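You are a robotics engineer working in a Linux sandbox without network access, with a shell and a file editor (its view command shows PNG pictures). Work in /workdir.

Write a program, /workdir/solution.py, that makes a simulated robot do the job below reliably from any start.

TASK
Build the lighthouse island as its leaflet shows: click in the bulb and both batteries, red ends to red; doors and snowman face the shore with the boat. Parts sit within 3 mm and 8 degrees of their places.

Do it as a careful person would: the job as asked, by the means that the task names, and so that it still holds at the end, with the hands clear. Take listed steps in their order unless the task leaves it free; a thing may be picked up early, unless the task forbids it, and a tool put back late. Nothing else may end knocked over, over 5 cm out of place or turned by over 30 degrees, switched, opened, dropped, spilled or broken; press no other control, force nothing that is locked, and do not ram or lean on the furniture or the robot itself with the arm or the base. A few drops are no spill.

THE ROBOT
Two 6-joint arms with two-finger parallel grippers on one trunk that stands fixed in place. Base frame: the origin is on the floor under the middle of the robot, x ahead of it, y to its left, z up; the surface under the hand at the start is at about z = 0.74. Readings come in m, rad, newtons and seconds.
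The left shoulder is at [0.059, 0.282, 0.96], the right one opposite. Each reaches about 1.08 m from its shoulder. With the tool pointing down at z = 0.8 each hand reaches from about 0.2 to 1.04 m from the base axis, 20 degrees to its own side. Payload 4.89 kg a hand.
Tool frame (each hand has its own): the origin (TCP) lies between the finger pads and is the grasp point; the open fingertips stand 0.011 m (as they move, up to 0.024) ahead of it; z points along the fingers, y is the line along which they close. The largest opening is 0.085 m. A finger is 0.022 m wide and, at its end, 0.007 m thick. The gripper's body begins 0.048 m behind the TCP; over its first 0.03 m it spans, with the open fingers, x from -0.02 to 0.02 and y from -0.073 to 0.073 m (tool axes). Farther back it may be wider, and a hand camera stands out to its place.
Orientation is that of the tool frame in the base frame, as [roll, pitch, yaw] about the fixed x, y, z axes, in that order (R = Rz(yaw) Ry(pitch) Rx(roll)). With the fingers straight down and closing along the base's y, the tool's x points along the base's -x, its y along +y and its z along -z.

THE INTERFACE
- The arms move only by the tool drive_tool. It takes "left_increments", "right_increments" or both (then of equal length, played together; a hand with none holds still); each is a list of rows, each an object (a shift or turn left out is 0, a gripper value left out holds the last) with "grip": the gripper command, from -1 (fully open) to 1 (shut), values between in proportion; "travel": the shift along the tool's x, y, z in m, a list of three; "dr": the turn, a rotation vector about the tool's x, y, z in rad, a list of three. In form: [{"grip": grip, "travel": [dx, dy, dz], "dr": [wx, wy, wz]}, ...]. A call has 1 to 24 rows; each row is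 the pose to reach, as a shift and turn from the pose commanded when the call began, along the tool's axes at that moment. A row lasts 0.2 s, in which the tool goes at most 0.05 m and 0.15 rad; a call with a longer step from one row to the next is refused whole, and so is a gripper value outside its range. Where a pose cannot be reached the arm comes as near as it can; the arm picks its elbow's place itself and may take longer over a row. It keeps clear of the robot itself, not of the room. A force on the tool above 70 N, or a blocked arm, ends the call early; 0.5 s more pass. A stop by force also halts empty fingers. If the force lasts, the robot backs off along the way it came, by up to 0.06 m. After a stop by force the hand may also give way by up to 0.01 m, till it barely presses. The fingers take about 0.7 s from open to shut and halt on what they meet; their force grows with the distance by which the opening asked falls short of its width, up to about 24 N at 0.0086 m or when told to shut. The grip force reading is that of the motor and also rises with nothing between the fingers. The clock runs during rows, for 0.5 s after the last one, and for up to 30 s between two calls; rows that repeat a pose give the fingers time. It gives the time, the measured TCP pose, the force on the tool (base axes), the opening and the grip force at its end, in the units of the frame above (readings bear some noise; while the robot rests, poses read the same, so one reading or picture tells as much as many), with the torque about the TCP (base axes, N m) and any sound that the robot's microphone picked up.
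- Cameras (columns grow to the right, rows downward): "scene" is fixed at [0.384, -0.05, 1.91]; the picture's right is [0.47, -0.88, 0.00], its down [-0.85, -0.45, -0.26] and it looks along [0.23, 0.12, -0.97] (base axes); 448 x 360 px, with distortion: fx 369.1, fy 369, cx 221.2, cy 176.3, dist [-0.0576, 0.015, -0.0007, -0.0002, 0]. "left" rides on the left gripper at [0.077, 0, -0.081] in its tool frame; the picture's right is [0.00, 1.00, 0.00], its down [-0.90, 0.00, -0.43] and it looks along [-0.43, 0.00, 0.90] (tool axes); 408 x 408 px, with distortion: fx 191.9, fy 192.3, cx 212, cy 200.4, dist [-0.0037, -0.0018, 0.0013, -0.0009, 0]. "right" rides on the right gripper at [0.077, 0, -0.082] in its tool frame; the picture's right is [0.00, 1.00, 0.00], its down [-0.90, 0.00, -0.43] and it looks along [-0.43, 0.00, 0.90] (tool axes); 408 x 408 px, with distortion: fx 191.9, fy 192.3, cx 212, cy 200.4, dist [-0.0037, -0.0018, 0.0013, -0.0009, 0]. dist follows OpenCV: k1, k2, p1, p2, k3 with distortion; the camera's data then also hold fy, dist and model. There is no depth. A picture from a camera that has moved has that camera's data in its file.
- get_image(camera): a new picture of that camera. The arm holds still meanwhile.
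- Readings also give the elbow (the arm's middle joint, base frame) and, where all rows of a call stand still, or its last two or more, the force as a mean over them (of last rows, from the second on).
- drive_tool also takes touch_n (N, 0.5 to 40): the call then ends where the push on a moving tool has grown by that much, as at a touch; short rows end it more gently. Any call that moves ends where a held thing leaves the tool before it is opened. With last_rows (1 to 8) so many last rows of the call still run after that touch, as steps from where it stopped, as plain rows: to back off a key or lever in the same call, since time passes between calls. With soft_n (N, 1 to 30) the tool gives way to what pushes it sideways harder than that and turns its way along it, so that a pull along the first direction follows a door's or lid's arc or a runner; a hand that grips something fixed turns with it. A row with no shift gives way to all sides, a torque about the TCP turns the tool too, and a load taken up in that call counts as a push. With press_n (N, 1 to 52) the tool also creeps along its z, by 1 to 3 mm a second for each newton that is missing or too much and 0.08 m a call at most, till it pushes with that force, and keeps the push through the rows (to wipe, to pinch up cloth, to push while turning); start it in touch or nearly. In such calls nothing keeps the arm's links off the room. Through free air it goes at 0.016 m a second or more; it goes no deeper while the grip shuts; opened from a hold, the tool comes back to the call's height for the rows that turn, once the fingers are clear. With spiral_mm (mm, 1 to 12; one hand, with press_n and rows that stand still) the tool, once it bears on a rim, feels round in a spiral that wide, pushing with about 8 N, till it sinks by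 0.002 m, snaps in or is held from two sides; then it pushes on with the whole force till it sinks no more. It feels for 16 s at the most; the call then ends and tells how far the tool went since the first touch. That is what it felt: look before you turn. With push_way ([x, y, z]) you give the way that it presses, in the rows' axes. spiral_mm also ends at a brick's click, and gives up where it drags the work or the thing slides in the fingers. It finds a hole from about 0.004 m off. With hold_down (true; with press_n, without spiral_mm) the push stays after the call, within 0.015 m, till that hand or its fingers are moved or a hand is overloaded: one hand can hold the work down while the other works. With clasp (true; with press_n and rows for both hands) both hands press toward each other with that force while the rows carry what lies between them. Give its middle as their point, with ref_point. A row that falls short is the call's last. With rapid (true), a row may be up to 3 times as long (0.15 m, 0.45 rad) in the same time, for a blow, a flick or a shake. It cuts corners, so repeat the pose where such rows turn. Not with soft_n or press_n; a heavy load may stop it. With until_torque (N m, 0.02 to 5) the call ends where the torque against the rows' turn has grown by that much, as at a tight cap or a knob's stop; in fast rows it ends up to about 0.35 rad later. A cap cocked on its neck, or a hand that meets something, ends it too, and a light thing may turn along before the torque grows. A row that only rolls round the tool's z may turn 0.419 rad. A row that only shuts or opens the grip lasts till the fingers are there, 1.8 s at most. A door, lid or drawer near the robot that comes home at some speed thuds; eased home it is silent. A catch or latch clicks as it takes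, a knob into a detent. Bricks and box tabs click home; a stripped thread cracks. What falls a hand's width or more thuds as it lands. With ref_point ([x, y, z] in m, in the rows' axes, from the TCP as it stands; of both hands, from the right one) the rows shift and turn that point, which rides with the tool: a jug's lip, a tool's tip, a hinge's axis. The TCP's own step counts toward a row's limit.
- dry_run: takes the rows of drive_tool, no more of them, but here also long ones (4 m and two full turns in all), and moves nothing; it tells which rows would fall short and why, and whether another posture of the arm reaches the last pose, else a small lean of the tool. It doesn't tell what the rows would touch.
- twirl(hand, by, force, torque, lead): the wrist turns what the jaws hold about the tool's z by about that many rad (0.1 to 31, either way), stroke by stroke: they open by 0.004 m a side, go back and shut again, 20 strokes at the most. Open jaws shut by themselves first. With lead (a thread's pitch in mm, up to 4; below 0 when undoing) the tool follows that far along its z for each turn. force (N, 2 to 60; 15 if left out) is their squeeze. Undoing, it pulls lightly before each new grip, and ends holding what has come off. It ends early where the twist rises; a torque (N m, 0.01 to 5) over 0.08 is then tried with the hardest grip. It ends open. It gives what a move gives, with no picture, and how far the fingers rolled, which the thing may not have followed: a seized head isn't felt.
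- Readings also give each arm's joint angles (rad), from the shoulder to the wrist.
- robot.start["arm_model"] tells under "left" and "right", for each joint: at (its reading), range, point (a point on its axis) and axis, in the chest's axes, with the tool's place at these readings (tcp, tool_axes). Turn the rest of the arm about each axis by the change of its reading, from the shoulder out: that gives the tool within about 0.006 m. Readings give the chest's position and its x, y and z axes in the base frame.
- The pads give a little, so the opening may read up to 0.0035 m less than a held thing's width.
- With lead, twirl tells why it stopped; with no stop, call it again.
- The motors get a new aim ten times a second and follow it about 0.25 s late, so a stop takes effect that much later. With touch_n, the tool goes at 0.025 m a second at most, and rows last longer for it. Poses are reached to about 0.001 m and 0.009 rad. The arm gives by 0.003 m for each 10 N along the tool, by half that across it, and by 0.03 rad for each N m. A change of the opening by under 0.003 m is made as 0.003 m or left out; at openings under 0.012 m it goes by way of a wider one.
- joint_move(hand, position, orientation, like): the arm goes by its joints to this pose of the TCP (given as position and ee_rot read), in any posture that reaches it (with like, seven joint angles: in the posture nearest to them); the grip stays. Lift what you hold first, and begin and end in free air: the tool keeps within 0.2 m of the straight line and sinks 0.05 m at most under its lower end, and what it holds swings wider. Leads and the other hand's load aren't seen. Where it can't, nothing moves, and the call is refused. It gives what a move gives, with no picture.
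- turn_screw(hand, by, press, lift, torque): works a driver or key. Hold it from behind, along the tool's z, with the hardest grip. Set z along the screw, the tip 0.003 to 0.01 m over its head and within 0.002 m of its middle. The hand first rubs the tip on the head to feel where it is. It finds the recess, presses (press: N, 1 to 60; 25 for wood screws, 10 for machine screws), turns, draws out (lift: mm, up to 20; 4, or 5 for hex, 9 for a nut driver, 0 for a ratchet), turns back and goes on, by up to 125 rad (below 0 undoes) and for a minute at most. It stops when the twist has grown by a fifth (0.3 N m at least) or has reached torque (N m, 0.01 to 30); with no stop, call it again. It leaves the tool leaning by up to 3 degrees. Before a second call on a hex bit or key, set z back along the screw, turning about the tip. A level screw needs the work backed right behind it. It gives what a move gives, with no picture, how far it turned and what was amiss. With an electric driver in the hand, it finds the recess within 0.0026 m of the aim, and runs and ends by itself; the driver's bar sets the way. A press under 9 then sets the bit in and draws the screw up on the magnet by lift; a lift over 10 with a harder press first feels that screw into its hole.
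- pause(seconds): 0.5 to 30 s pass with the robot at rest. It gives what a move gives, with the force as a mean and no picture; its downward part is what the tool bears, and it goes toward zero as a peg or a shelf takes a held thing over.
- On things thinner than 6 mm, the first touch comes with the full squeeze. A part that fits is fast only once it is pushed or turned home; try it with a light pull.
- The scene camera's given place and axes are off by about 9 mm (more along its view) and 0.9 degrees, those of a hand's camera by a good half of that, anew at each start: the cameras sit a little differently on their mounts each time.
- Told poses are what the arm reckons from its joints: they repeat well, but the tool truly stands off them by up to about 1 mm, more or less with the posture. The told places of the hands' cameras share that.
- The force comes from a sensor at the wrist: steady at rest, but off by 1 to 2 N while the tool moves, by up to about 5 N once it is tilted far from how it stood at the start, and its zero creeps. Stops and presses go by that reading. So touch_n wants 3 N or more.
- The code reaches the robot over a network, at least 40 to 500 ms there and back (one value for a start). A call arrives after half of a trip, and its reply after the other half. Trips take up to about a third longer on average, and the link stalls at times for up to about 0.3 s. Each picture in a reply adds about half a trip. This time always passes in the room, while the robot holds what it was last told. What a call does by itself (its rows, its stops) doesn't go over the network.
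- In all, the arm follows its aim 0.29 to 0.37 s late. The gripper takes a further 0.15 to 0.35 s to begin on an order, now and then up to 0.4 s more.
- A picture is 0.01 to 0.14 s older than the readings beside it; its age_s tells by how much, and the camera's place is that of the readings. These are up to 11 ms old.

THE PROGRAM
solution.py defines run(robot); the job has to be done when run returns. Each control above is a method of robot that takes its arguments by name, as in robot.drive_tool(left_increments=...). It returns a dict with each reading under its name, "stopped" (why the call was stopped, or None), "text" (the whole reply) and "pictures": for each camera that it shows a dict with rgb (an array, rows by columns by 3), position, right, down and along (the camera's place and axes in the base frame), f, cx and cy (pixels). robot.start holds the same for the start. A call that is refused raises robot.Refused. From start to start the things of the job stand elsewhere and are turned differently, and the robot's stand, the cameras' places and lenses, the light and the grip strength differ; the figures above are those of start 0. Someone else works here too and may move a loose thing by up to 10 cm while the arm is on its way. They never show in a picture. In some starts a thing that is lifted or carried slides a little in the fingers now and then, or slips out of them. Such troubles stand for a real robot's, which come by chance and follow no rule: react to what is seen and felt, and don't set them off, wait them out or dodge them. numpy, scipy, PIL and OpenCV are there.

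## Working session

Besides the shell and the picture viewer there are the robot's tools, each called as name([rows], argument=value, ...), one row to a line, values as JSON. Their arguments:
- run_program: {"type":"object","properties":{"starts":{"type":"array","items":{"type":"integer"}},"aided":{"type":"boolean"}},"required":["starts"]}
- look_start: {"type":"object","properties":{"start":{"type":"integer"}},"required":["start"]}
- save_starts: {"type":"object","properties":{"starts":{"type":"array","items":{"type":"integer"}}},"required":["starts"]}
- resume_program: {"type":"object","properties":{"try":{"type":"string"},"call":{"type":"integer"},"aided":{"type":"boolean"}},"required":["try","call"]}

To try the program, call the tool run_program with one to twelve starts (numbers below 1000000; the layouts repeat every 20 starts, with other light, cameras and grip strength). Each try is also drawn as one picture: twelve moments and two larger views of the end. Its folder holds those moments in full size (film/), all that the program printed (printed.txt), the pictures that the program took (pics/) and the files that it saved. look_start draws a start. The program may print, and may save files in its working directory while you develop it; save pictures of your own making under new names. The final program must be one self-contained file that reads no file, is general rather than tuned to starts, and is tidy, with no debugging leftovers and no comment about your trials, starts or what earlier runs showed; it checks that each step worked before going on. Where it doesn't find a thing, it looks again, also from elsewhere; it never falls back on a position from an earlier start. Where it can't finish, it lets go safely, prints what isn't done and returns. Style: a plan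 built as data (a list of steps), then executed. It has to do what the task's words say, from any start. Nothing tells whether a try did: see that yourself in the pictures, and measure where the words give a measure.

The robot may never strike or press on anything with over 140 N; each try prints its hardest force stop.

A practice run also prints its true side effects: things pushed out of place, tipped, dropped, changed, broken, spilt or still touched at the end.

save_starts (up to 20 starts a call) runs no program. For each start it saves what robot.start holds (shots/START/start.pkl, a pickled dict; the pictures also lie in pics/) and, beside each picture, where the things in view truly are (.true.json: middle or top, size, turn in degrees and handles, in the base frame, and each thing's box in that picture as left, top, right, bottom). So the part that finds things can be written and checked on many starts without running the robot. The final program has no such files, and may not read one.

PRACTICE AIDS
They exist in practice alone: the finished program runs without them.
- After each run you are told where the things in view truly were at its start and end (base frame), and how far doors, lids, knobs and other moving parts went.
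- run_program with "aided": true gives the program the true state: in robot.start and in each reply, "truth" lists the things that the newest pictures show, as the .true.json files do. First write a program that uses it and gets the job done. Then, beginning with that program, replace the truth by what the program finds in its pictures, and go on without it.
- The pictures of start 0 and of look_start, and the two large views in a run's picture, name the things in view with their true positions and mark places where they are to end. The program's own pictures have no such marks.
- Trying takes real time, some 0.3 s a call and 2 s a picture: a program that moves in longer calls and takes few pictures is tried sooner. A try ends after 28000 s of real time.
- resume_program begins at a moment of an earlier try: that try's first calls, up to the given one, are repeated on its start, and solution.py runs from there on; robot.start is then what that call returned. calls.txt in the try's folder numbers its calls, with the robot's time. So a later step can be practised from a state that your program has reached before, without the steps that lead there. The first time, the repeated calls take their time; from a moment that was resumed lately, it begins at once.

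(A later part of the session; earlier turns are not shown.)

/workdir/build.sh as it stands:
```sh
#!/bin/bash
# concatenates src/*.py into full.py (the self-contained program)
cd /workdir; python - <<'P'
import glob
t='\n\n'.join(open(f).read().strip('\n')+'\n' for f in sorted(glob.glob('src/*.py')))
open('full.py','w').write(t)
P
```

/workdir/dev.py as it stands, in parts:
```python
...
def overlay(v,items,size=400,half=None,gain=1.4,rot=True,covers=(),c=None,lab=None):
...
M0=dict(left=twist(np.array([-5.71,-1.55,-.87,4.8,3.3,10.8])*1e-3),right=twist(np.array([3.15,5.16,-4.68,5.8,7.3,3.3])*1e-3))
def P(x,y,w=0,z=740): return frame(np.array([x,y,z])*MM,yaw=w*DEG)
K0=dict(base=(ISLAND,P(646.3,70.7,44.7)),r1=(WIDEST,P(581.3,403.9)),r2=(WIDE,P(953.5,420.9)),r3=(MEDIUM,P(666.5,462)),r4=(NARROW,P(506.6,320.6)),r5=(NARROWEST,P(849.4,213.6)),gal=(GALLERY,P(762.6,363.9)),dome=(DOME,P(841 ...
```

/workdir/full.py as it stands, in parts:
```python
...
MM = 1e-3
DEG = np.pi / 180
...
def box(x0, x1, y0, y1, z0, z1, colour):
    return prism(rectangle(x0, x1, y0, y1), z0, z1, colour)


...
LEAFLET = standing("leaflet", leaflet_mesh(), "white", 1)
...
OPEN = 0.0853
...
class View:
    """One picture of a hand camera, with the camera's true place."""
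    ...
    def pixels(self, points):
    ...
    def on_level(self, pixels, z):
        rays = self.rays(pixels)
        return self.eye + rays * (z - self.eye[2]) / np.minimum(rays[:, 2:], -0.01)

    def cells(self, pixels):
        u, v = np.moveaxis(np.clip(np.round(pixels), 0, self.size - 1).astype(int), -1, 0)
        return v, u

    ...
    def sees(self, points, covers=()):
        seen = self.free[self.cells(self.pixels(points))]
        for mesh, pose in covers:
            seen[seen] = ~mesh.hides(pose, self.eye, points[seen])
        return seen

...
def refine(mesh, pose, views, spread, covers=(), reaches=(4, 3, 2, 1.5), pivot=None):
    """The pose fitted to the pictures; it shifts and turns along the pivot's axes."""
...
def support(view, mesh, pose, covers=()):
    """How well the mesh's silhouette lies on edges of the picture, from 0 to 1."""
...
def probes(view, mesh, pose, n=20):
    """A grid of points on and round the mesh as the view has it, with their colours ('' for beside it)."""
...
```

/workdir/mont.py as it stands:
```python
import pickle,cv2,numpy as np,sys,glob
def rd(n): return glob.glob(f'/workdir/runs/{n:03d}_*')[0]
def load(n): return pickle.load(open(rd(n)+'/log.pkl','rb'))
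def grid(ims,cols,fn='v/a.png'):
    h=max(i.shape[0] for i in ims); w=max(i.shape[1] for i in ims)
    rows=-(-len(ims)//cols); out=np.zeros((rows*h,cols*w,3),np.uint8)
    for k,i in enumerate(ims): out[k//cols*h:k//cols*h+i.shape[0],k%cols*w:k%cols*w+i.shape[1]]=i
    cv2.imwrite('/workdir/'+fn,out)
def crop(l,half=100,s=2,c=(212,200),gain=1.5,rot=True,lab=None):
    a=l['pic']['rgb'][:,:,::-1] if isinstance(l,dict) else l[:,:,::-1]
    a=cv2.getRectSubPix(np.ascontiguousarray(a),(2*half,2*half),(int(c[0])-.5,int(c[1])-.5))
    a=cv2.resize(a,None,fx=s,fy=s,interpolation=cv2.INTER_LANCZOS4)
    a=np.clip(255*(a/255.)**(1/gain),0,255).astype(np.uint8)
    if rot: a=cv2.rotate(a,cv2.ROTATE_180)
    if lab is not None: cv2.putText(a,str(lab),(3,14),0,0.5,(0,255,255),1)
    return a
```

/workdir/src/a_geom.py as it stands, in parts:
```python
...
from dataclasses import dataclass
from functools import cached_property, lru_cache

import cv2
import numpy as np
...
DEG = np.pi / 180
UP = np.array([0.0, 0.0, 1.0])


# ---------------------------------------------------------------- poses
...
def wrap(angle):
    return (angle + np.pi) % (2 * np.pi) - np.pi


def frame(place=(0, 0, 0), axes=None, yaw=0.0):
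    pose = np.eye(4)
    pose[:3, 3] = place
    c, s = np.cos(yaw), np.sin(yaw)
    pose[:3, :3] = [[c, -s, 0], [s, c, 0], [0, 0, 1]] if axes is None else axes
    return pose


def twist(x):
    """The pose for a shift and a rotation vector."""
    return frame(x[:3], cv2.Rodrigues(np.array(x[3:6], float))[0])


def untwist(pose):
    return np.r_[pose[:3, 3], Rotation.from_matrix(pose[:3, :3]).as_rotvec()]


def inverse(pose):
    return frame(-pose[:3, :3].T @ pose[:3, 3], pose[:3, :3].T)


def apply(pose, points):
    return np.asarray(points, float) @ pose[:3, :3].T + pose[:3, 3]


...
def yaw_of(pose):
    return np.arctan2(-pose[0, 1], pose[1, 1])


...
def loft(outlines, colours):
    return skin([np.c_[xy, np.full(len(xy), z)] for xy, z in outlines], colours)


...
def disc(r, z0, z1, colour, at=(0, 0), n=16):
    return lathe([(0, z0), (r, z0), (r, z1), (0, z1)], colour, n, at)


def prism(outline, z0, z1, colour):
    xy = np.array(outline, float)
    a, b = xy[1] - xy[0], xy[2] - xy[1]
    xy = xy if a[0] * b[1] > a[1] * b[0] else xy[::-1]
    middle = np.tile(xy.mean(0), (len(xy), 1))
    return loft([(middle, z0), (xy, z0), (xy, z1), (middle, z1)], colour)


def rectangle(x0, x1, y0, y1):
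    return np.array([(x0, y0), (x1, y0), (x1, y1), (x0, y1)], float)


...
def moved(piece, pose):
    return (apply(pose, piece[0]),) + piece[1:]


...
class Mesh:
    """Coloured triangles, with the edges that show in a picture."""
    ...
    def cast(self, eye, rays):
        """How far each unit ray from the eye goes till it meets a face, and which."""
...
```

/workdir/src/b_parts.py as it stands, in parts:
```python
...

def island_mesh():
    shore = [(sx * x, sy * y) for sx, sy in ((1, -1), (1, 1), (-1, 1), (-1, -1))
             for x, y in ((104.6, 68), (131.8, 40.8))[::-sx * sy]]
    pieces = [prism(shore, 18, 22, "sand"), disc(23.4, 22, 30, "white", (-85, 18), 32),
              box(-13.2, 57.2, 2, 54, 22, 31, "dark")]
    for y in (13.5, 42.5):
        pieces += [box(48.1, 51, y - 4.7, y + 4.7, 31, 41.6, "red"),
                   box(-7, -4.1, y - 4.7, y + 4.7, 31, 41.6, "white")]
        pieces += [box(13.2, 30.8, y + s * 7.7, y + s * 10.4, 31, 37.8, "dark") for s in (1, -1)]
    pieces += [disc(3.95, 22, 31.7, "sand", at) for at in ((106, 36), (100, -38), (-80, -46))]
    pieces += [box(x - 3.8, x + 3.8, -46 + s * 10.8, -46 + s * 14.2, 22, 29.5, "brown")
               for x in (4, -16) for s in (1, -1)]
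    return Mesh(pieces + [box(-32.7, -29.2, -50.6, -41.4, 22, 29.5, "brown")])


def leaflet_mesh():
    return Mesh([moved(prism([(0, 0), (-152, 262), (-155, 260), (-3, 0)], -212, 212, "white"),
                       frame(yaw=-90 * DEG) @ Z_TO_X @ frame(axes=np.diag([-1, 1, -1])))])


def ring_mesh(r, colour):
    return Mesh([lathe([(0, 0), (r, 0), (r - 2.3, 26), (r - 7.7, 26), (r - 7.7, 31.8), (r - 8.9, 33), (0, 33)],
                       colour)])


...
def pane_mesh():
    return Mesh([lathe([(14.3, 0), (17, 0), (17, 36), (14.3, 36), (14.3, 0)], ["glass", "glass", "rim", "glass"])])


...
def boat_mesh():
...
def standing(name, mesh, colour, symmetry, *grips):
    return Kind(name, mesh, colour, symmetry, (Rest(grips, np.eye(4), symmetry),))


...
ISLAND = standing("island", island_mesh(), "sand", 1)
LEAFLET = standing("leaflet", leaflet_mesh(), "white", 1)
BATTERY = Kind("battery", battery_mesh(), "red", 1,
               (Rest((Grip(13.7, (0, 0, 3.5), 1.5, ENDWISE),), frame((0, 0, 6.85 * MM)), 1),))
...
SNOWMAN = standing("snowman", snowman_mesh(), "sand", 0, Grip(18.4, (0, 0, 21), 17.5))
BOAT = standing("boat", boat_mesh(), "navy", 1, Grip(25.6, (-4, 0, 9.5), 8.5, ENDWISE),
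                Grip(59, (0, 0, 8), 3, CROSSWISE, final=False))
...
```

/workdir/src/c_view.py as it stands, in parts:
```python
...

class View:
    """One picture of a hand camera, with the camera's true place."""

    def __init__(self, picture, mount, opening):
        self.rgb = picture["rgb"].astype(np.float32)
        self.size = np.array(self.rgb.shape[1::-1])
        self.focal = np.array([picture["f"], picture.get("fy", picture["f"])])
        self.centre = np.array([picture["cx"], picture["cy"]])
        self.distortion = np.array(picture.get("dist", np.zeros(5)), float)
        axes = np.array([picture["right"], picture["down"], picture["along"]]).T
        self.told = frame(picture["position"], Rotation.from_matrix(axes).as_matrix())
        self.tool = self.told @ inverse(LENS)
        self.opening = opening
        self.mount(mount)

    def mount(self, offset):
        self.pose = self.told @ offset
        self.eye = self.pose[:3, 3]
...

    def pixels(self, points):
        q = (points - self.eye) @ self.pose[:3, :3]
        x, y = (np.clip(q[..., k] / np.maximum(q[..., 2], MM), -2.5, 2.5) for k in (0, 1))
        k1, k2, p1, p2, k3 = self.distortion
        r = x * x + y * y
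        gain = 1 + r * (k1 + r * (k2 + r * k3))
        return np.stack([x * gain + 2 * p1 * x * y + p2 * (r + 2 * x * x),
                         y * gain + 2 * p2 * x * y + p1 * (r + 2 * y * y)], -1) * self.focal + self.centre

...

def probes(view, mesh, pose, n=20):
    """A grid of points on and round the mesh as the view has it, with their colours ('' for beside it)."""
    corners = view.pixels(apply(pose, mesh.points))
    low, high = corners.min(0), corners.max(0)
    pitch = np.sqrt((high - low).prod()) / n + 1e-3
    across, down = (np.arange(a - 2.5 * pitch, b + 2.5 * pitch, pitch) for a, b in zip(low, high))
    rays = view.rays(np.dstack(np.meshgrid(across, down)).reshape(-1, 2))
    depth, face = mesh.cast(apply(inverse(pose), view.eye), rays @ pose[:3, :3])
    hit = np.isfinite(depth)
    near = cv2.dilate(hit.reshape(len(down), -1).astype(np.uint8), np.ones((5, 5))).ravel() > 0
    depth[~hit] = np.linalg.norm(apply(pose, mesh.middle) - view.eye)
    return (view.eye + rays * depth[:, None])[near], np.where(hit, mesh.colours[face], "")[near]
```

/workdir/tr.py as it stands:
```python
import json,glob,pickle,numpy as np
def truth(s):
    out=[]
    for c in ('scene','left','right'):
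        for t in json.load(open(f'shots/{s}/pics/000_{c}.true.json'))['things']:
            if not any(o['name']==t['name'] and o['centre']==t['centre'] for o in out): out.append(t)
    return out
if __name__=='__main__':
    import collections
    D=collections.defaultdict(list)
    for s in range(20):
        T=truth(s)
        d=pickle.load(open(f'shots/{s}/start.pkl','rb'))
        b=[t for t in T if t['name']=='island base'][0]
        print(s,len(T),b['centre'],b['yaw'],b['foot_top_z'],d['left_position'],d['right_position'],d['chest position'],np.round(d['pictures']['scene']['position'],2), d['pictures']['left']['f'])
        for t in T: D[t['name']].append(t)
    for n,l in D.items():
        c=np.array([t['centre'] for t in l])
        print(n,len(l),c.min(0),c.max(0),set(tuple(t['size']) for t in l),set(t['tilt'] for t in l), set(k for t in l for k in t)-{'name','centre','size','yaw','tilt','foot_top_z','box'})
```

View /workdir/v/a.png

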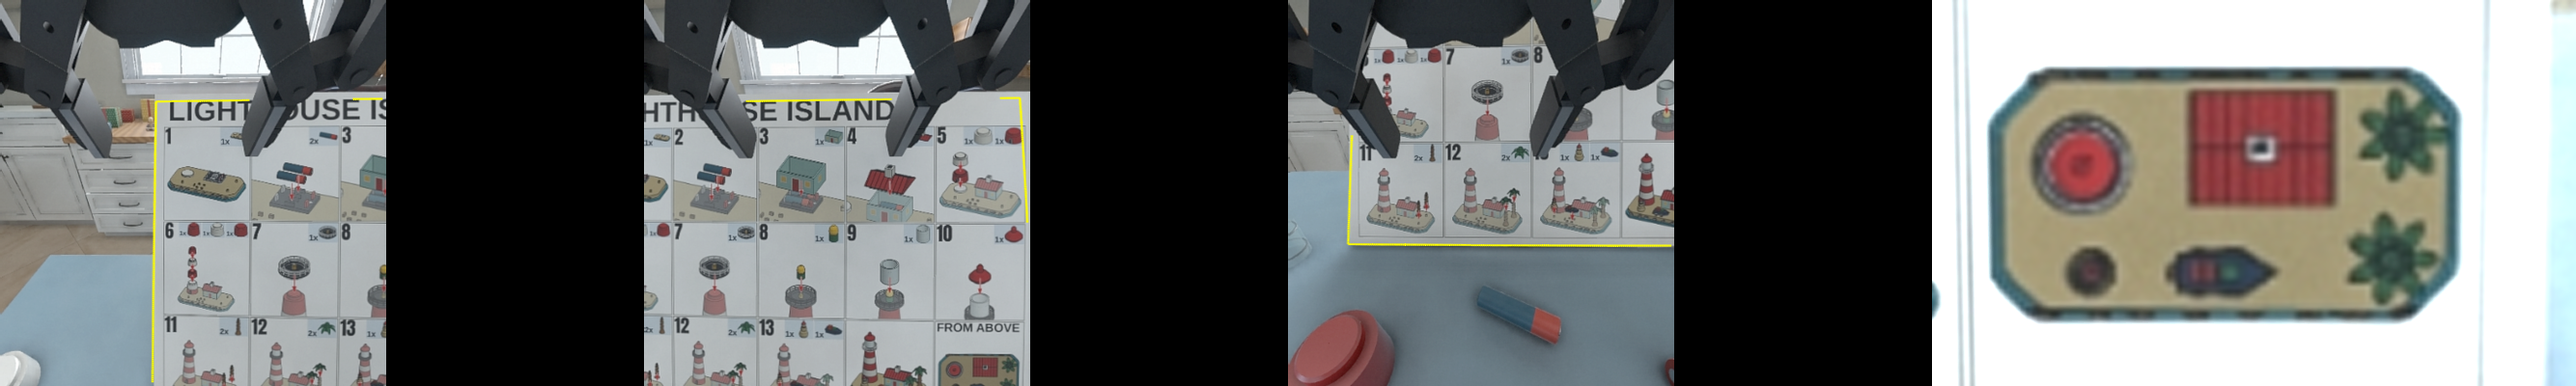

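```bash
cd /workdir; cat > t2.py <<'E'
from dev import *
L=load(4); V=[View(l['pic'],M0['left'],OPEN) for l in L[:15]]
def board(h,w,ang=33):
    return Mesh([moved(box(0,1,-w,w,0,h,'white'),twist([0,0,0,0,ang*DEG,0]))])
for h in (306,310,314,318,322):
  for w in (210,213,216):
    m=board(h,w); T=refine(m,P(932,56,-1.5,743),V,[.02,.02,.005,0,.05,.1],reaches=(6,5,4,3,2,2))
    print(h,w,untwist(T)/MM,np.mean([support(v,m,T) for v in V]).round(3))
import collections
C=collections.defaultdict(list)
for run,h in ((5,'left'),(7,'right')):
    L=[l for l in load(run) if l['hand']==h]
    tb=np.median(np.concatenate([l['pic']['rgb'][:200,:].reshape(-1,3)[::17] for l in L if l['tag']=='base']),0); print(h,tb)
    for l in L:
        v=View(l['pic'],M0[h],OPEN)
        if l['tag'] not in K0: continue
        k,T=K0[l['tag']]; T=T@k.rests[0].pose
        p,c=probes(v,k.mesh,T); ok=v.sees(p)
        g=np.log((v.rgb[v.cells(v.pixels(p))]+8)/(tb+8))
        f=np.c_[g.mean(1),g[:,0]-g[:,1],g[:,2]-g[:,1]]
        for col in set(c): C[(col,l['tag'] if col else '',h)].append(f[ok&(c==col)])
for k in sorted(C):
    f=np.concatenate(C[k]); q=np.percentile(f,[15,50,85],axis=0)
    if len(f)>100: print('%-7s %-6s %-5s'%k,len(f),*['(%.2f %.2f %.2f)'%tuple(q[:,i]) for i in range(3)])
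E
python t2.py
```

```text
306 210 [932.272  58.156 745.119  -0.301  22.974 -25.974] 0.581
306 213 [932.237  55.934 745.082  -0.297  22.702 -25.988] 0.608
306 216 [932.148  52.893 745.105  -0.301  22.959 -25.959] 0.6
310 210 [932.295  58.137 745.079  -0.06    4.597 -25.653] 0.628
310 213 [932.234  55.511 745.075  -0.063   4.787 -25.638] 0.659
310 216 [932.145  52.361 745.087  -0.062   4.756 -25.639] 0.655
314 210 [932.276  58.102 745.108  -0.141  10.735 -25.793] 0.539
314 213 [932.239  55.755 745.076  -0.142  10.84  -25.754] 0.554
314 216 [932.142  52.785 745.107  -0.319  24.385 -26.003] 0.634
318 210 [932.3    58.007 745.074   0.095  -7.243 -25.385] 0.634
318 213 [932.223  54.984 745.069   0.099  -7.556 -25.427] 0.651
318 216 [932.137  51.989 745.088   0.094  -7.215 -25.401] 0.654
322 210 [932.282  58.112 745.102  -0.133  10.158 -25.767] 0.609
322 213 [932.238  55.72  745.076  -0.139  10.634 -25.746] 0.633
322 216 [932.139  52.448 745.101  -0.139  10.616 -25.75 ] 0.628
left [ 93. 112. 120.]
right [ 93. 111. 112.]
               left  4784 (-0.44 -0.12 0.13) (-0.02 0.00 0.07) (0.01 0.03 0.04)
               right 9260 (-0.55 -0.19 0.04) (-0.06 -0.03 0.02) (0.04 0.07 0.09)
blue    bat    right 741 (-0.85 -0.70 -0.60) (-0.34 -0.25 -0.15) (0.13 0.16 0.20)
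brown   trunk  right 1608 (-0.72 -0.55 -0.30) (0.26 0.37 0.42) (-0.39 -0.32 -0.14)
dark    base   left  211 (-0.80 -0.54 -0.35) (0.13 0.14 0.17) (-0.06 -0.04 -0.02)
dark    base   right 191 (-0.77 -0.54 -0.34) (0.11 0.13 0.15) (-0.01 0.01 0.03)
dark    gal    left  860 (-1.21 -0.83 -0.29) (0.05 0.12 0.15) (-0.04 -0.02 0.03)
glass   pane   left  475 (-0.01 0.13 0.36) (-0.05 -0.03 0.01) (0.00 0.02 0.04)
green   boat   right 103 (-0.85 -0.72 -0.63) (-0.46 -0.36 -0.20) (-0.33 -0.28 -0.16)
green   bulb   right 539 (-1.04 -0.82 -0.66) (-0.46 -0.38 -0.23) (-0.34 -0.29 -0.21)
green   crown  right 1152 (-0.87 -0.51 -0.28) (-0.53 -0.40 -0.24) (-0.33 -0.27 -0.15)
mint    cot    right 1157 (-0.49 -0.12 0.23) (-0.18 -0.14 -0.06) (-0.01 0.00 0.04)
navy    boat   right 542 (-0.96 -0.76 -0.48) (-0.07 0.04 0.14) (0.04 0.12 0.20)
red     bat    right 219 (-0.62 -0.52 -0.41) (0.57 0.89 1.00) (-0.14 -0.08 0.02)
red     boat   right 236 (-0.98 -0.50 -0.30) (0.43 0.74 0.90) (-0.48 -0.03 0.08)
red     dome   left  842 (-0.60 -0.45 -0.14) (0.64 0.88 1.01) (-0.06 -0.03 0.01)
red     r1     left  980 (-0.81 -0.49 -0.23) (0.44 0.88 1.11) (-0.06 -0.03 0.04)
red     r3     left  991 (-0.75 -0.48 -0.17) (0.49 0.92 1.11) (-0.06 -0.03 0.04)
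red     r5     left  662 (-0.92 -0.68 -0.52) (0.60 0.88 1.01) (-0.06 -0.04 0.03)
red     roof   right 1417 (-0.51 -0.29 -0.08) (0.56 0.81 0.98) (-0.03 -0.01 0.04)
red     snow   right 257 (-0.49 -0.32 -0.04) (0.46 0.79 0.95) (-0.01 0.03 0.07)
rim     pane   left  109 (0.11 0.25 0.79) (-0.00 0.02 0.13) (-0.05 0.00 0.01)
sand    base   left  1530 (-0.16 -0.03 0.07) (0.24 0.25 0.26) (-0.34 -0.32 -0.31)
sand    base   right 1434 (-0.13 -0.00 0.10) (0.22 0.23 0.24) (-0.29 -0.27 -0.26)
sand    snow   right 1252 (-0.41 -0.20 0.07) (0.16 0.20 0.24) (-0.26 -0.22 -0.15)
white   base   left  114 (0.41 0.44 0.51) (0.15 0.15 0.16) (-0.08 -0.08 -0.07)
white   base   right 115 (0.27 0.44 0.50) (0.13 0.13 0.14) (-0.04 -0.03 -0.02)
white   boat   right 165 (-0.27 0.03 0.16) (0.08 0.11 0.13) (-0.00 0.01 0.03)
white   r2     left  654 (0.04 0.27 0.53) (0.08 0.14 0.15) (-0.07 -0.05 -0.00)
white   r4     left  992 (-0.13 0.06 0.30) (0.07 0.12 0.15) (-0.07 -0.04 0.00)
white   roof   right 158 (-0.27 0.17 0.42) (0.12 0.15 0.25) (-0.02 -0.01 0.02)
white   snow   right 151 (0.10 0.25 0.42) (0.11 0.18 0.29) (-0.03 -0.00 0.02)
yellow  bulb   right 642 (-0.46 -0.22 -0.05) (0.23 0.31 0.34) (-0.89 -0.73 -0.45)
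```

```bash
cd /workdir; python - <<'E'
t=open('src/b_parts.py').read()
a=t.index('def island_mesh'); b=t.index('    for y in (13.5, 42.5)')
t=t[:a]+'''def octagon(x, y, cut):
    half = np.array([(x - cut, -y), (x, cut - y), (x, y - cut), (x - cut, y)])
    return np.r_[half, -half]


def island_mesh():
    pieces = [prism(octagon(131.8, 68, 27.2), 18, 22, "sand"), disc(23.4, 22, 30, "white", (-85, 18), 32),
              box(-13.2, 57.2, 2, 54, 22, 31, "dark")]
'''+t[b:]
a=t.index('def leaflet_mesh'); b=t.index('def ring_mesh')
t=t[:a]+'''def leaflet_mesh():
    return Mesh([loft([(rectangle(x, x + 3, -214, 214), 5 + 1.555 * x) for x in np.linspace(0, 172, 30)], "white")])


'''+t[b:]
t=t.replace('LEAFLET = standing("leaflet", leaflet_mesh(), "white", 1)\n','SURF = Mesh([prism(octagon(140, 75, 28), 0, 18, "blue")])\nLEAFLET = standing("leaflet", leaflet_mesh(), "white", 1)\n')
open('src/b_parts.py','w').write(t)
E
./build.sh; cat > t3.py <<'E'
from dev import *
from tr import truth
# colours of sand / disc / table in the start pictures
for s in range(20):
    d=pickle.load(open(f'shots/{s}/start.pkl','rb')); b=[t for t in truth(s) if t['name']=='island base'][0]
    T=frame([*b['centre'][:2],.74],yaw=b['yaw']*DEG); o='%2d'%s
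    for h in ('left','right'):
        v=View(d['pictures'][h],np.eye(4),OPEN)
        g=np.log(cv2.blur(v.rgb,(3,3))+8)
        px=np.dstack(np.meshgrid(np.arange(4,404,4),np.arange(4,404,4))).reshape(-1,2); W=v.on_level(px,.74)
        ok=v.free[v.cells(px)]&(np.linalg.norm(W[:,:2]-v.eye[:2],axis=1)<.25)
        c=g[v.cells(px)][ok]; c=c[c[:,2]>c[:,0]+.05]; tb=np.median(c,0); ff=lambda g:np.c_[g.mean(1),g[:,0]-g[:,1],g[:,2]-g[:,1]]
        o+=' | tb %s sd %s'%(np.round(ff(tb[None])[0],2),np.round(1.48*np.median(abs(ff(c-tb)),0),2))
        p,col=probes(v,ISLAND.mesh,T,40); ok=v.sees(p)
        for k in ('sand','white'):
            m=ok&(col==k)
            if m.sum()>30: o+=' %s %s'%(k[0],np.round(np.median(ff(g[v.cells(v.pixels(p[m]))]-tb),0),2))
    print(o)
E
python t3.py; python - <<'E'
import sys; sys.path.insert(0,'/workdir')
from dev import *
L=load(9)
grid([cv2.resize(L[i]['pic']['rgb'][:,:,::-1],None,fx=1.3,fy=1.3) for i in (2,3,4)],3)
E
```

```text
 0 | tb [ 4.78 -0.19  0.11] sd [0.06 0.01 0.01] s [-0.06  0.27 -0.37] w [ 0.34  0.17 -0.12] | tb [ 4.77 -0.2   0.09] sd [0.04 0.01 0.01] s [-0.02  0.27 -0.36] w [ 0.42  0.18 -0.12]
 1 | tb [ 4.95 -0.19  0.11] sd [0.09 0.01 0.01] s [-0.    0.26 -0.36] w [ 0.44  0.16 -0.11] | tb [ 4.78 -0.24  0.11] sd [0.1  0.01 0.01] s [ 0.05  0.27 -0.36]
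 2 | tb [ 4.75 -0.2   0.13] sd [0.06 0.01 0.01] s [-0.06  0.27 -0.37] w [ 0.37  0.18 -0.14] | tb [ 4.76 -0.2   0.14] sd [0.05 0.01 0.01] s [-0.01  0.27 -0.36]
 3 | tb [ 4.89 -0.22  0.14] sd [0.05 0.01 0.01] s [-0.06  0.27 -0.36] w [ 0.37  0.18 -0.12] | tb [ 4.94 -0.19  0.09] sd [0.05 0.01 0.01] s [-0.06  0.27 -0.36]
 4 | tb [ 4.76 -0.2   0.14] sd [0.03 0.01 0.01] s [-0.02  0.27 -0.37] w [ 0.4   0.17 -0.13] | tb [ 4.78 -0.25  0.14] sd [0.07 0.01 0.01] s [-0.    0.27 -0.36] w [ 0.42  0.18 -0.12]
 5 | tb [ 4.94 -0.2   0.13] sd [0.05 0.01 0.01] s [-0.02  0.27 -0.36] w [ 0.41  0.18 -0.12] | tb [ 4.86 -0.22  0.11] sd [0.05 0.01 0.01] s [-0.02  0.28 -0.36]
 6 | tb [ 4.85 -0.16  0.1 ] sd [0.05 0.01 0.01] s [-0.04  0.27 -0.36] w [ 0.4   0.17 -0.12] | tb [ 5.13 -0.21  0.13] sd [0.04 0.01 0.  ] s [-0.06  0.27 -0.36] w [ 0.26  0.18 -0.12]
 7 | tb [ 4.83 -0.24  0.13] sd [0.12 0.01 0.01] s [ 0.    0.26 -0.36] w [ 0.45  0.17 -0.12] | tb [ 4.87 -0.18  0.1 ] sd [0.06 0.01 0.01]
 8 | tb [ 4.67 -0.21  0.1 ] sd [0.21 0.02 0.01] s [-0.05  0.26 -0.35] w [ 0.4   0.17 -0.11] | tb [ 4.79 -0.24  0.13] sd [0.13 0.01 0.01] s [-0.06  0.27 -0.36]
 9 | tb [ 4.74 -0.16  0.1 ] sd [0.04 0.01 0.01] s [-0.03  0.27 -0.37] w [ 0.36  0.17 -0.13] | tb [ 4.75 -0.22  0.1 ] sd [0.05 0.01 0.01] s [ 0.01  0.27 -0.36] w [ 0.3   0.19 -0.15]
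10 | tb [ 4.73 -0.19  0.1 ] sd [0.12 0.01 0.01] s [-0.06  0.27 -0.36] w [ 0.38  0.17 -0.13] | tb [ 4.98 -0.19  0.11] sd [0.03 0.01 0.01] s [ 0.    0.27 -0.35]
11 | tb [ 4.77 -0.22  0.14] sd [0.07 0.01 0.01] s [-0.03  0.27 -0.37] w [ 0.36  0.17 -0.13] | tb [ 4.71 -0.27  0.15] sd [0.03 0.01 0.01] s [-0.    0.27 -0.36] w [ 0.4   0.18 -0.13]
12 | tb [ 4.79 -0.2   0.12] sd [0.08 0.01 0.01] s [-0.06  0.27 -0.36] w [ 0.39  0.17 -0.12] | tb [ 4.77 -0.24  0.11] sd [0.06 0.01 0.01] s [-0.01  0.27 -0.35] w [-0.05  0.2  -0.17]
13 | tb [ 4.94 -0.24  0.16] sd [0.06 0.01 0.01] s [-0.03  0.26 -0.36] w [ 0.39  0.17 -0.13] | tb [ 4.68 -0.19  0.12] sd [0.09 0.01 0.01] s [-0.03  0.27 -0.36]
14 | tb [ 4.92 -0.17  0.1 ] sd [0.03 0.01 0.01] s [-0.04  0.27 -0.36] w [ 0.37  0.17 -0.12] | tb [ 4.74 -0.14  0.09] sd [0.05 0.01 0.01] s [ 0.02  0.27 -0.36] w [ 0.44  0.17 -0.12]
15 | tb [ 4.78 -0.14  0.11] sd [0.1  0.01 0.01] s [-0.02  0.26 -0.37] w [ 0.31  0.17 -0.13] | tb [ 4.8 -0.2  0.1] sd [0.04 0.01 0.01] s [-0.02  0.27 -0.36] w [ 0.4   0.18 -0.12]
16 | tb [ 4.84 -0.22  0.11] sd [0.05 0.01 0.01] s [-0.06  0.27 -0.37] w [ 0.37  0.18 -0.13] | tb [ 4.6  -0.23  0.13] sd [0.11 0.01 0.01] s [ 0.05  0.27 -0.36] w [ 0.26  0.18 -0.13]
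17 | tb [ 4.77 -0.21  0.12] sd [0.08 0.01 0.01] s [-0.04  0.27 -0.37] w [ 0.38  0.17 -0.13] | tb [ 4.75 -0.22  0.11] sd [0.08 0.01 0.01] s [-0.04  0.26 -0.36] w [ 0.33  0.17 -0.13]
18 | tb [ 4.84 -0.2   0.12] sd [0.08 0.01 0.  ] s [ 0.01  0.26 -0.37] w [ 0.4   0.17 -0.13] | tb [ 4.71 -0.23  0.16] sd [0.03 0.01 0.01] s [ 0.03  0.27 -0.37] w [ 0.4   0.18 -0.13]
19 | tb [ 4.87 -0.1   0.06] sd [0.08 0.01 0.01] s [-0.02  0.26 -0.36] | tb [ 4.78 -0.21  0.1 ] sd [0.06 0.01 0.01] s [ 0.08  0.27 -0.36] w [ 0.06  0.19 -0.17]
```

View /workdir/runs/009_start0/film.png

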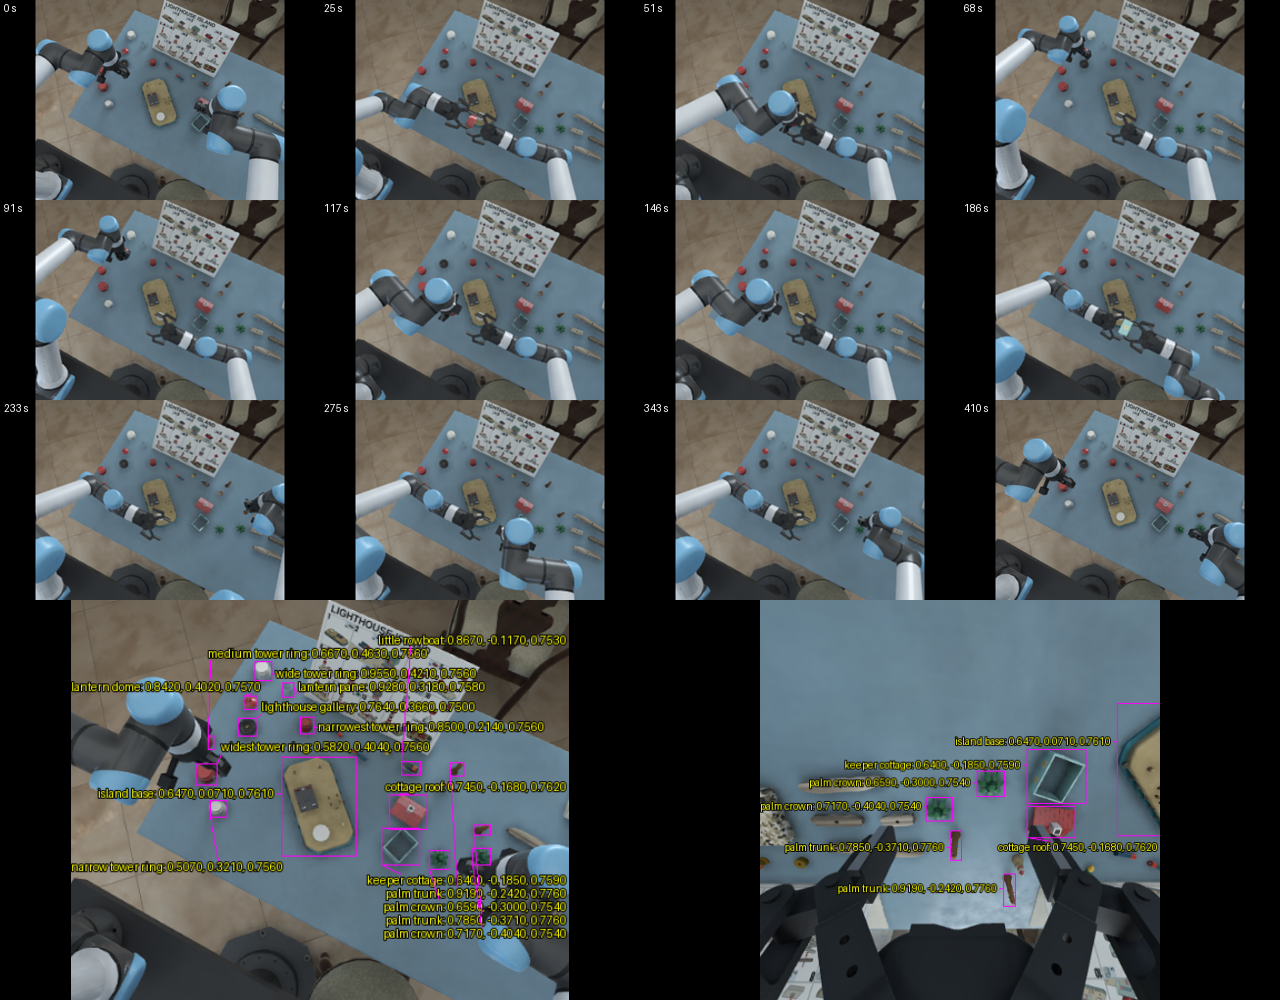

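```bash
cd /workdir; cat > t2.py <<'E'
from dev import *
import collections
C=collections.defaultdict(list)
d=pickle.load(open(f'shots/0/start.pkl','rb')); TB={}
for h in ('left','right'):
    v=View(d['pictures'][h],np.eye(4),OPEN); g=np.log(cv2.blur(v.rgb,(3,3))+8)
    px=np.dstack(np.meshgrid(np.arange(4,404,4),np.arange(4,404,4))).reshape(-1,2); W=v.on_level(px,.74)
    ok=v.free[v.cells(px)]&(np.linalg.norm(W[:,:2]-v.eye[:2],axis=1)<.25)
    c=g[v.cells(px)][ok]; c=c[c[:,2]>c[:,0]+.05]; TB[h]=np.median(c,0)
for run in (5,7):
    for l in load(run):
        h=l['hand']; v=View(l['pic'],M0[h],OPEN)
        if l['tag'] not in K0: continue
        k,T=K0[l['tag']]; T=T@k.rests[0].pose
        p,c=probes(v,k.mesh,T); ok=v.sees(p)
        g=np.log((v.rgb[v.cells(v.pixels(p))]+8))-TB[h]
        f=np.c_[g.mean(1),g[:,0]-g[:,1],g[:,2]-g[:,1]]
        for col in set(c): C[(col,l['tag'] if col else '')].append(f[ok&(c==col)])
for l in load(4)[:15]:
    v=View(l['pic'],M0['left'],OPEN); p,c=probes(v,LEAFLET.mesh,P(932,55,-1.5),60); ok=v.sees(p)&(c!='')
    g=np.log((v.rgb[v.cells(v.pixels(p))]+8))-TB['left']; C[('paper','')].append(np.c_[g.mean(1),g[:,0]-g[:,1],g[:,2]-g[:,1]][ok])
for k in sorted(C):
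    f=np.concatenate(C[k]); q=np.percentile(f,[10,30,50,70,90],axis=0)
    if len(f)>100: print('%-7s %-6s'%k,*['(%5.2f %5.2f %5.2f %5.2f %5.2f)'%tuple(q[:,i]) for i in range(3)])
E
python t2.py
```

```text
               (-0.63 -0.39 -0.21 -0.08  0.08) (-0.02 -0.00  0.01  0.03  0.10) (-0.06 -0.02 -0.01 -0.00  0.01)
blue    bat    (-0.99 -0.81 -0.75 -0.70 -0.60) (-0.33 -0.26 -0.21 -0.17 -0.09) ( 0.04  0.06  0.08  0.10  0.12)
brown   trunk  (-0.79 -0.68 -0.60 -0.47 -0.31) ( 0.26  0.37  0.40  0.43  0.46) (-0.48 -0.43 -0.39 -0.34 -0.17)
dark    base   (-0.91 -0.71 -0.57 -0.47 -0.35) ( 0.14  0.15  0.16  0.17  0.20) (-0.11 -0.09 -0.08 -0.07 -0.06)
dark    gal    (-1.40 -1.02 -0.85 -0.63 -0.18) ( 0.05  0.12  0.14  0.15  0.17) (-0.09 -0.07 -0.06 -0.04 -0.00)
glass   pane   (-0.07  0.04  0.10  0.19  0.39) (-0.04 -0.02 -0.01  0.01  0.04) (-0.04 -0.03 -0.02 -0.01  0.00)
green   boat   (-0.97 -0.80 -0.74 -0.66 -0.58) (-0.43 -0.38 -0.33 -0.28 -0.14) (-0.41 -0.38 -0.36 -0.31 -0.20)
green   bulb   (-1.10 -0.92 -0.80 -0.72 -0.63) (-0.43 -0.38 -0.34 -0.28 -0.12) (-0.48 -0.40 -0.37 -0.34 -0.23)
green   crown  (-1.07 -0.67 -0.57 -0.46 -0.26) (-0.53 -0.42 -0.37 -0.30 -0.15) (-0.43 -0.39 -0.35 -0.30 -0.20)
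mint    cot    (-0.64 -0.38 -0.17  0.01  0.25) (-0.16 -0.13 -0.11 -0.07  0.00) (-0.10 -0.09 -0.08 -0.06 -0.03)
navy    boat   (-1.09 -0.89 -0.79 -0.62 -0.45) (-0.10  0.02  0.07  0.12  0.20) (-0.06 -0.01  0.04  0.08  0.13)
paper          (-0.38  0.10  0.28  0.34  0.39) ( 0.11  0.14  0.15  0.16  0.21) (-0.15 -0.10 -0.09 -0.09 -0.07)
red     bat    (-0.69 -0.61 -0.57 -0.52 -0.41) ( 0.54  0.80  0.92  0.98  1.05) (-0.24 -0.20 -0.16 -0.11 -0.05)
red     boat   (-1.02 -0.62 -0.51 -0.40 -0.18) ( 0.44  0.61  0.73  0.87  0.97) (-0.63 -0.29 -0.11 -0.07  0.01)
red     dome   (-0.66 -0.55 -0.48 -0.35 -0.07) ( 0.55  0.81  0.90  0.97  1.06) (-0.11 -0.09 -0.07 -0.05 -0.02)
red     r1     (-0.93 -0.69 -0.51 -0.45  0.08) ( 0.35  0.77  0.90  1.01  1.16) (-0.12 -0.11 -0.07 -0.02  0.00)
red     r3     (-0.89 -0.66 -0.51 -0.40 -0.02) ( 0.40  0.80  0.94  1.03  1.15) (-0.12 -0.09 -0.07 -0.03  0.00)
red     r5     (-1.05 -0.84 -0.71 -0.62 -0.52) ( 0.50  0.77  0.90  0.98  1.06) (-0.12 -0.11 -0.08 -0.03 -0.01)
red     roof   (-0.57 -0.44 -0.32 -0.24  0.09) ( 0.49  0.73  0.83  0.91  1.04) (-0.12 -0.09 -0.08 -0.07 -0.04)
red     snow   (-0.56 -0.47 -0.38 -0.22  0.02) ( 0.43  0.65  0.82  0.90  1.01) (-0.10 -0.08 -0.06 -0.03 -0.01)
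rim     pane   ( 0.04  0.16  0.22  0.37  0.77) ( 0.01  0.03  0.04  0.07  0.16) (-0.09 -0.05 -0.04 -0.03 -0.03)
sand    base   (-0.22 -0.11 -0.05 -0.00  0.07) ( 0.26  0.27  0.27  0.27  0.28) (-0.38 -0.37 -0.36 -0.35 -0.34)
sand    snow   (-0.51 -0.32 -0.24 -0.17  0.06) ( 0.19  0.22  0.24  0.26  0.33) (-0.35 -0.32 -0.30 -0.28 -0.20)
white   base   ( 0.20  0.39  0.40  0.45  0.48) ( 0.16  0.17  0.17  0.17  0.18) (-0.13 -0.12 -0.12 -0.11 -0.11)
white   boat   (-0.34 -0.15 -0.02  0.07  0.19) ( 0.10  0.12  0.14  0.15  0.16) (-0.09 -0.08 -0.07 -0.06 -0.04)
white   r2     (-0.03  0.12  0.24  0.49  0.65) ( 0.09  0.11  0.16  0.16  0.17) (-0.11 -0.11 -0.09 -0.06 -0.04)
white   r4     (-0.19 -0.06  0.04  0.24  0.29) ( 0.08  0.10  0.14  0.16  0.17) (-0.11 -0.11 -0.09 -0.05 -0.04)
white   roof   (-0.42  0.00  0.17  0.30  0.44) ( 0.14  0.16  0.18  0.23  0.32) (-0.11 -0.09 -0.09 -0.07 -0.05)
white   snow   ( 0.01  0.12  0.19  0.27  0.41) ( 0.14  0.18  0.22  0.28  0.36) (-0.13 -0.10 -0.09 -0.07 -0.06)
yellow  bulb   (-0.55 -0.32 -0.21 -0.12 -0.02) ( 0.24  0.31  0.35  0.36  0.38) (-1.00 -0.91 -0.82 -0.68 -0.47)
```

```bash
cd /workdir; python - <<'E'
t=open('src/c_view.py').read()
t=t.replace('''class View:
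    """One picture of a hand camera, with the camera's true place."""

    def __init__(self, picture, mount, opening):
        self.rgb = picture["rgb"].astype(np.float32)
''','''# Brightness, red to green and blue to green, as logarithms relative to the table's: middles and spreads.
COLOURS = {
    "table": ((-0.1, 0.0, 0.0), (0.4, 0.035, 0.03)),
    "glass": ((0.1, 0.0, -0.02), (0.3, 0.04, 0.03)),
    "white": ((0.2, 0.15, -0.09), (0.3, 0.045, 0.035)),
    "dark": ((-0.8, 0.14, -0.07), (0.35, 0.05, 0.04)),
    "sand": ((-0.15, 0.26, -0.33), (0.3, 0.05, 0.06)),
    "brown": ((-0.6, 0.39, -0.37), (0.3, 0.07, 0.09)),
    "red": ((-0.5, 0.85, -0.08), (0.45, 0.25, 0.08)),
    "green": ((-0.65, -0.35, -0.33), (0.4, 0.13, 0.1)),
    "yellow": ((-0.25, 0.33, -0.78), (0.3, 0.07, 0.2)),
    "mint": ((-0.1, -0.11, -0.08), (0.4, 0.045, 0.03)),
    "navy": ((-0.8, 0.05, 0.05), (0.3, 0.08, 0.06)),
    "blue": ((-0.75, -0.22, 0.08), (0.3, 0.08, 0.04)),
}
CHANNEL = {name: k for k, name in enumerate(COLOURS)}


class View:
    """One picture of a hand camera, with the camera's true place."""

    def __init__(self, picture, mount, opening, tint=None):
        self.rgb = picture["rgb"].astype(np.float32)
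''').replace('''        self.mount(mount)

''','''        self.mount(mount)
        self.tint = self.table_tint() if tint is None else tint

''').replace('''    def pixels(self, points):''','''    def table_tint(self):
        ground = np.mgrid[-0.2:0.2:0.005, -0.2:0.2:0.005, 0:1].reshape(3, -1).T + (*self.eye[:2], TABLE)
        logs = np.log(self.rgb[self.cells(self.pixels(ground[self.sees(ground)]))] + 8)
        return np.median(logs[logs[:, 2] - logs[:, 0] > 0.5 * np.percentile(logs[:, 2] - logs[:, 0], 90)], axis=0)

    @cached_property
    def tones(self):
        logs = np.log(cv2.GaussianBlur(self.rgb, (3, 3), 0.6) + 8) - self.tint
        return np.dstack([logs.mean(2), logs[..., 0] - logs[..., 1], logs[..., 2] - logs[..., 1]])

    @cached_property
    def shares(self):
        """For each pixel, how much it is of each colour."""
        like = np.dstack([np.exp(-0.5 * (((self.tones - middle) / spread) ** 2).sum(2))
                          for middle, spread in COLOURS.values()])
        return like / (like[..., CHANNEL["glass"] + 1:].sum(2) + like[..., :2].max(2) + 0.01)[..., None]

    def pixels(self, points):''')
a=t.index('def probes(')
t=t[:a].rstrip('\n')+'\n'
open('src/c_view.py','w').write(t)
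t=open('src/a_geom.py').read()
t=t.replace("UP = np.array([0.0, 0.0, 1.0])\n","UP = np.array([0.0, 0.0, 1.0])\nTABLE = 0.74\n")
t=t.replace("from functools import cached_property, lru_cache\n","from functools import cached_property, lru_cache\nfrom itertools import product\n")
open('src/a_geom.py','w').write(t)
t=open('src/b_parts.py').read()
t=t.replace('["glass", "glass", "rim", "glass"]','"glass"').replace('standing("boat", boat_mesh(), "navy"','standing("boat", boat_mesh(), "red"')
open('src/b_parts.py','w').write(t)
E
cat > src/d_find.py <<'E'
# ---------------------------------------------------------------- finding things

@dataclass(eq=False)
class Thing:
    """Something seen lying at a spot, which is a level frame on the surface under it."""
    kind: Kind
    rest: Rest
    spot: np.ndarray
    score: float

    @property
    def pose(self):
        return self.spot @ self.rest.pose

    @property
    def body(self):
        return self.kind.mesh, self.pose


class Stencil:
    """A grid of points on and round a mesh as a view has it, with the colours due there."""

    def __init__(self, view, kind, pose, n=14):
        mesh = kind.mesh
        corners = view.pixels(apply(pose, mesh.points))
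        low, high = corners.min(0), corners.max(0)
        pitch = np.sqrt((high - low + 1).prod()) / n
        across, down = (np.arange(a - 2.5 * pitch, b + 2.5 * pitch, pitch) for a, b in zip(low, high))
        rays = view.rays(np.dstack(np.meshgrid(across, down)).reshape(-1, 2))
        depth, face = mesh.cast(apply(inverse(pose), view.eye), rays @ pose[:3, :3])
        hit = np.isfinite(depth)
        near = cv2.dilate(hit.reshape(len(down), -1).astype(np.uint8), np.ones((5, 5))).ravel() > 0
        depth[~hit] = np.linalg.norm(apply(pose, mesh.middle) - view.eye)
        self.view, self.inside = view, hit[near]
        self.points = (view.eye + rays * depth[:, None])[near]
        self.channels = np.array([CHANNEL[c] for c in np.where(hit, mesh.colours[face], kind.colour)[near]], int)

    def match(self, points):
        """About 1 where the points have the colours due and the surroundings have not."""
        rows, columns = self.view.cells(self.view.pixels(points))
        share = self.view.shares[rows, columns, self.channels]
        worth = np.where(self.inside, (share - 0.2) / 0.8, -share) * self.view.free[rows, columns]
        return worth.sum(-1) / max(self.inside.sum(), 1)


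def seeds(view, colour, smallest=0.9):
    """The middles of the picture's patches of a colour, and their half widths, the widest first."""
    patch = (cv2.GaussianBlur(view.shares[..., CHANNEL[colour]], (3, 3), 0) > 0.4) & view.free
    depth = cv2.GaussianBlur(cv2.distanceTransform(patch.astype(np.uint8), cv2.DIST_L2, 5), (3, 3), 0)
    rows, columns = np.nonzero((depth >= cv2.dilate(depth, np.ones((7, 7)))) & (depth > smallest))
    found = []
    for k in np.argsort(-depth[rows, columns]):
        pixel, half = np.array([columns[k], rows[k]], float), depth[rows[k], columns[k]]
        if all(np.linalg.norm(pixel - other) > 2 * size + 3 for other, size in found):
            found.append((pixel, half))
    return found


def settle(views, kind, rest, spot, span, turn):
    """The spot shifted by up to `span` and turned by up to `turn` till the colours agree best."""
    stencils = [Stencil(view, kind, spot @ rest.pose) for view in views]
    trials = np.array(list(product((0, -1, 1), (0, -1, 1), (0, -1, 1) if turn else (0,))))
    best, step = np.zeros(3), np.array([span, span, turn]) / 2
    for _ in range(5):
        moves = best + trials * step
        spots = np.array([frame(spot[:3, 3] + (x, y, 0), yaw=yaw_of(spot) + yaw) for x, y, yaw in moves])
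        changes = spots @ inverse(spot)
        scores = sum(s.match(s.points @ changes[:, :3, :3].transpose(0, 2, 1) + changes[:, None, :3, 3])
                     for s in stencils) / len(stencils)
        best, step = moves[scores.argmax()], step * 0.55
    return scores.max(), spots[scores.argmax()]


def rate(view, kind, pose, covers=()):
    stencil = Stencil(view, kind, pose)
    return np.sqrt(np.clip(stencil.match(stencil.points), 0, 1)) * support(view, kind.mesh, pose, covers)


def sharpen(view, kind, rest, spot, covers=(), reaches=(4, 3, 2, 1.5)):
    spread = (0.01, 0.01, 0, 0, 0, 0.3 * bool(rest.turns))
    pose = refine(kind.mesh, spot @ rest.pose, [view], spread, covers, reaches, spot)
    return Thing(kind, rest, pose @ inverse(rest.pose), rate(view, kind, pose, covers))


def search(views, kind, rest, place, span, yaws):
    """The best colour match for a kind near a place."""
    turn = (yaws[1] - yaws[0]) / 2 if len(yaws) > 1 else 0
    return max((settle(views, kind, rest, frame(place, yaw=yaw), span, turn) for yaw in yaws), key=lambda m: m[0])


def identify(view, kind, rest, pixel, level, covers):
    """The kind fitted to the patch at this pixel, or None."""
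    points = apply(rest.pose, kind.mesh.points)
    keyed = points[np.unique(kind.mesh.faces[kind.mesh.colours == kind.colour])]
    place = view.on_level([pixel], level + 0.6 * keyed[:, 2].max())[0] * (1, 1, 0) + level * UP
    if np.linalg.norm(place - view.eye) > 0.6 or not view.sees(place[None] + 3 * MM * UP, covers)[0]:
        return None
    count = max(2, 8 // rest.turns) if rest.turns else 1
    yaws = np.arange(count) * 2 * np.pi / count / max(rest.turns, 1)
    score, spot = search([view], kind, rest, place, np.linalg.norm(points[:, :2], axis=1).max(), yaws)
    return sharpen(view, kind, rest, spot, covers) if score > 0.25 else None


def find_large(views, kind, yaws):
    """The pose of the island or the leaflet from several pictures, and how well it fits."""
    rest, found = kind.rests[0], []
    for view in views:
        for pixel, half in seeds(view, kind.colour, 6)[:2]:
            place = view.on_level([pixel], TABLE + kind.mesh.middle[2] / 2)[0] * (1, 1, 0) + TABLE * UP
            if np.linalg.norm(place - view.eye) < 1:
                found.append(search(views, kind, rest, place, 0.15, yaws))
    if not found:
        return None, 0.0
    score, spot = max(found, key=lambda m: m[0])
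    score, spot = search(views, kind, rest, spot[:3, 3], 0.03, yaws + yaw_of(spot) - yaws[len(yaws) // 2])
    return spot, score
E
./build.sh; cat > t4.py <<'E'
from dev import *
from tr import truth
import time
ims=[]
for s in range(20):
    d=pickle.load(open(f'shots/{s}/start.pkl','rb')); b=[t for t in truth(s) if t['name']=='island base'][0]
    V=[View(d['pictures'][h],np.eye(4),OPEN) for h in ('left','right')]
    t=time.time(); T,sc=find_large(V,ISLAND,np.arange(12)*30*DEG); t1=time.time()-t
    t=time.time(); Lf,sl=find_large(V,LEAFLET,np.array([-10,0,10])*DEG); t2=time.time()-t
    print(s,'%.2f'%sc,(T[:2,3]-b['centre'][:2])/MM,'%.1f'%(wrap(yaw_of(T)-b['yaw']*DEG)/DEG),'| %.2f'%sl,Lf[:2,3],'%.1f'%(yaw_of(Lf)/DEG),'%.1f %.1f s'%(t1,t2))
    ims.append(overlay(V[0],[(ISLAND.mesh,T),(LEAFLET.mesh,Lf)],size=300,c=np.array([204,204]),half=204,lab=s))
grid(ims,5)
E
python t4.py
```

```text
0 0.67 [-0.832 -2.719] 1.2 | 0.11 [0.924 0.043] -0.9 0.6 0.1 s
1 0.44 [1.026 5.757] -1.5 | 0.16 [ 0.834 -0.027] 4.2 0.5 0.1 s
2 0.56 [-2.295 -1.327] 1.5 | 0.14 [0.832 0.158] 0.7 0.5 0.1 s
3 0.58 [-5.372  3.882] 2.6 | 0.17 [0.902 0.225] -6.6 0.5 0.1 s
4 0.69 [ 2.941 -5.702] -0.2 | 0.09 [ 0.937 -0.017] 0.2 0.5 0.1 s
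5 0.56 [ 0.77  -4.892] 1.7 | 0.12 [0.908 0.015] -5.8 0.5 0.1 s
6 0.71 [ 0.202 -1.503] 2.2 | 0.12 [0.933 0.155] -20.6 0.5 0.1 s
7 0.40 [-4.624  2.828] -0.9 | 0.14 [0.821 0.104] -0.9 0.5 0.1 s
8 0.61 [ 3.862 -0.457] -1.9 | 0.10 [0.775 0.022] -7.5 0.5 0.1 s
9 0.55 [-0.557 -8.494] 1.4 | 0.06 [0.934 0.336] -12.3 0.5 0.1 s
10 0.62 [-0.98  -6.771] 0.3 | 0.08 [ 0.843 -0.035] 0.9 0.6 0.1 s
11 0.67 [-0.99  -6.817] 0.3 | 0.09 [ 0.911 -0.046] 4.5 0.6 0.1 s
12 0.65 [-2.453  9.056] -1.7 | 0.18 [0.902 0.231] -6.0 0.6 0.1 s
13 0.56 [ 4.814 -6.72 ] -0.3 | 0.13 [ 0.866 -0.077] -8.8 0.5 0.1 s
14 0.69 [ 1.83  -2.441] -1.0 | 0.11 [0.922 0.201] -4.4 0.5 0.1 s
15 0.57 [-1.706 -3.387] 0.5 | 0.08 [0.935 0.348] -22.0 0.5 0.1 s
16 0.68 [-12.69   2.78] 1.1 | 0.19 [ 0.873 -0.041] 3.3 0.6 0.1 s
17 0.66 [0.411 3.274] 0.1 | 0.13 [ 0.866 -0.008] 12.0 0.6 0.1 s
18 0.73 [ 3.224 -1.384] 0.6 | 0.11 [ 0.869 -0.015] 15.8 0.6 0.1 s
19 0.41 [-5.724 -1.125] 0.0 | 0.09 [ 0.836 -0.096] 15.3 0.6 0.1 s
```

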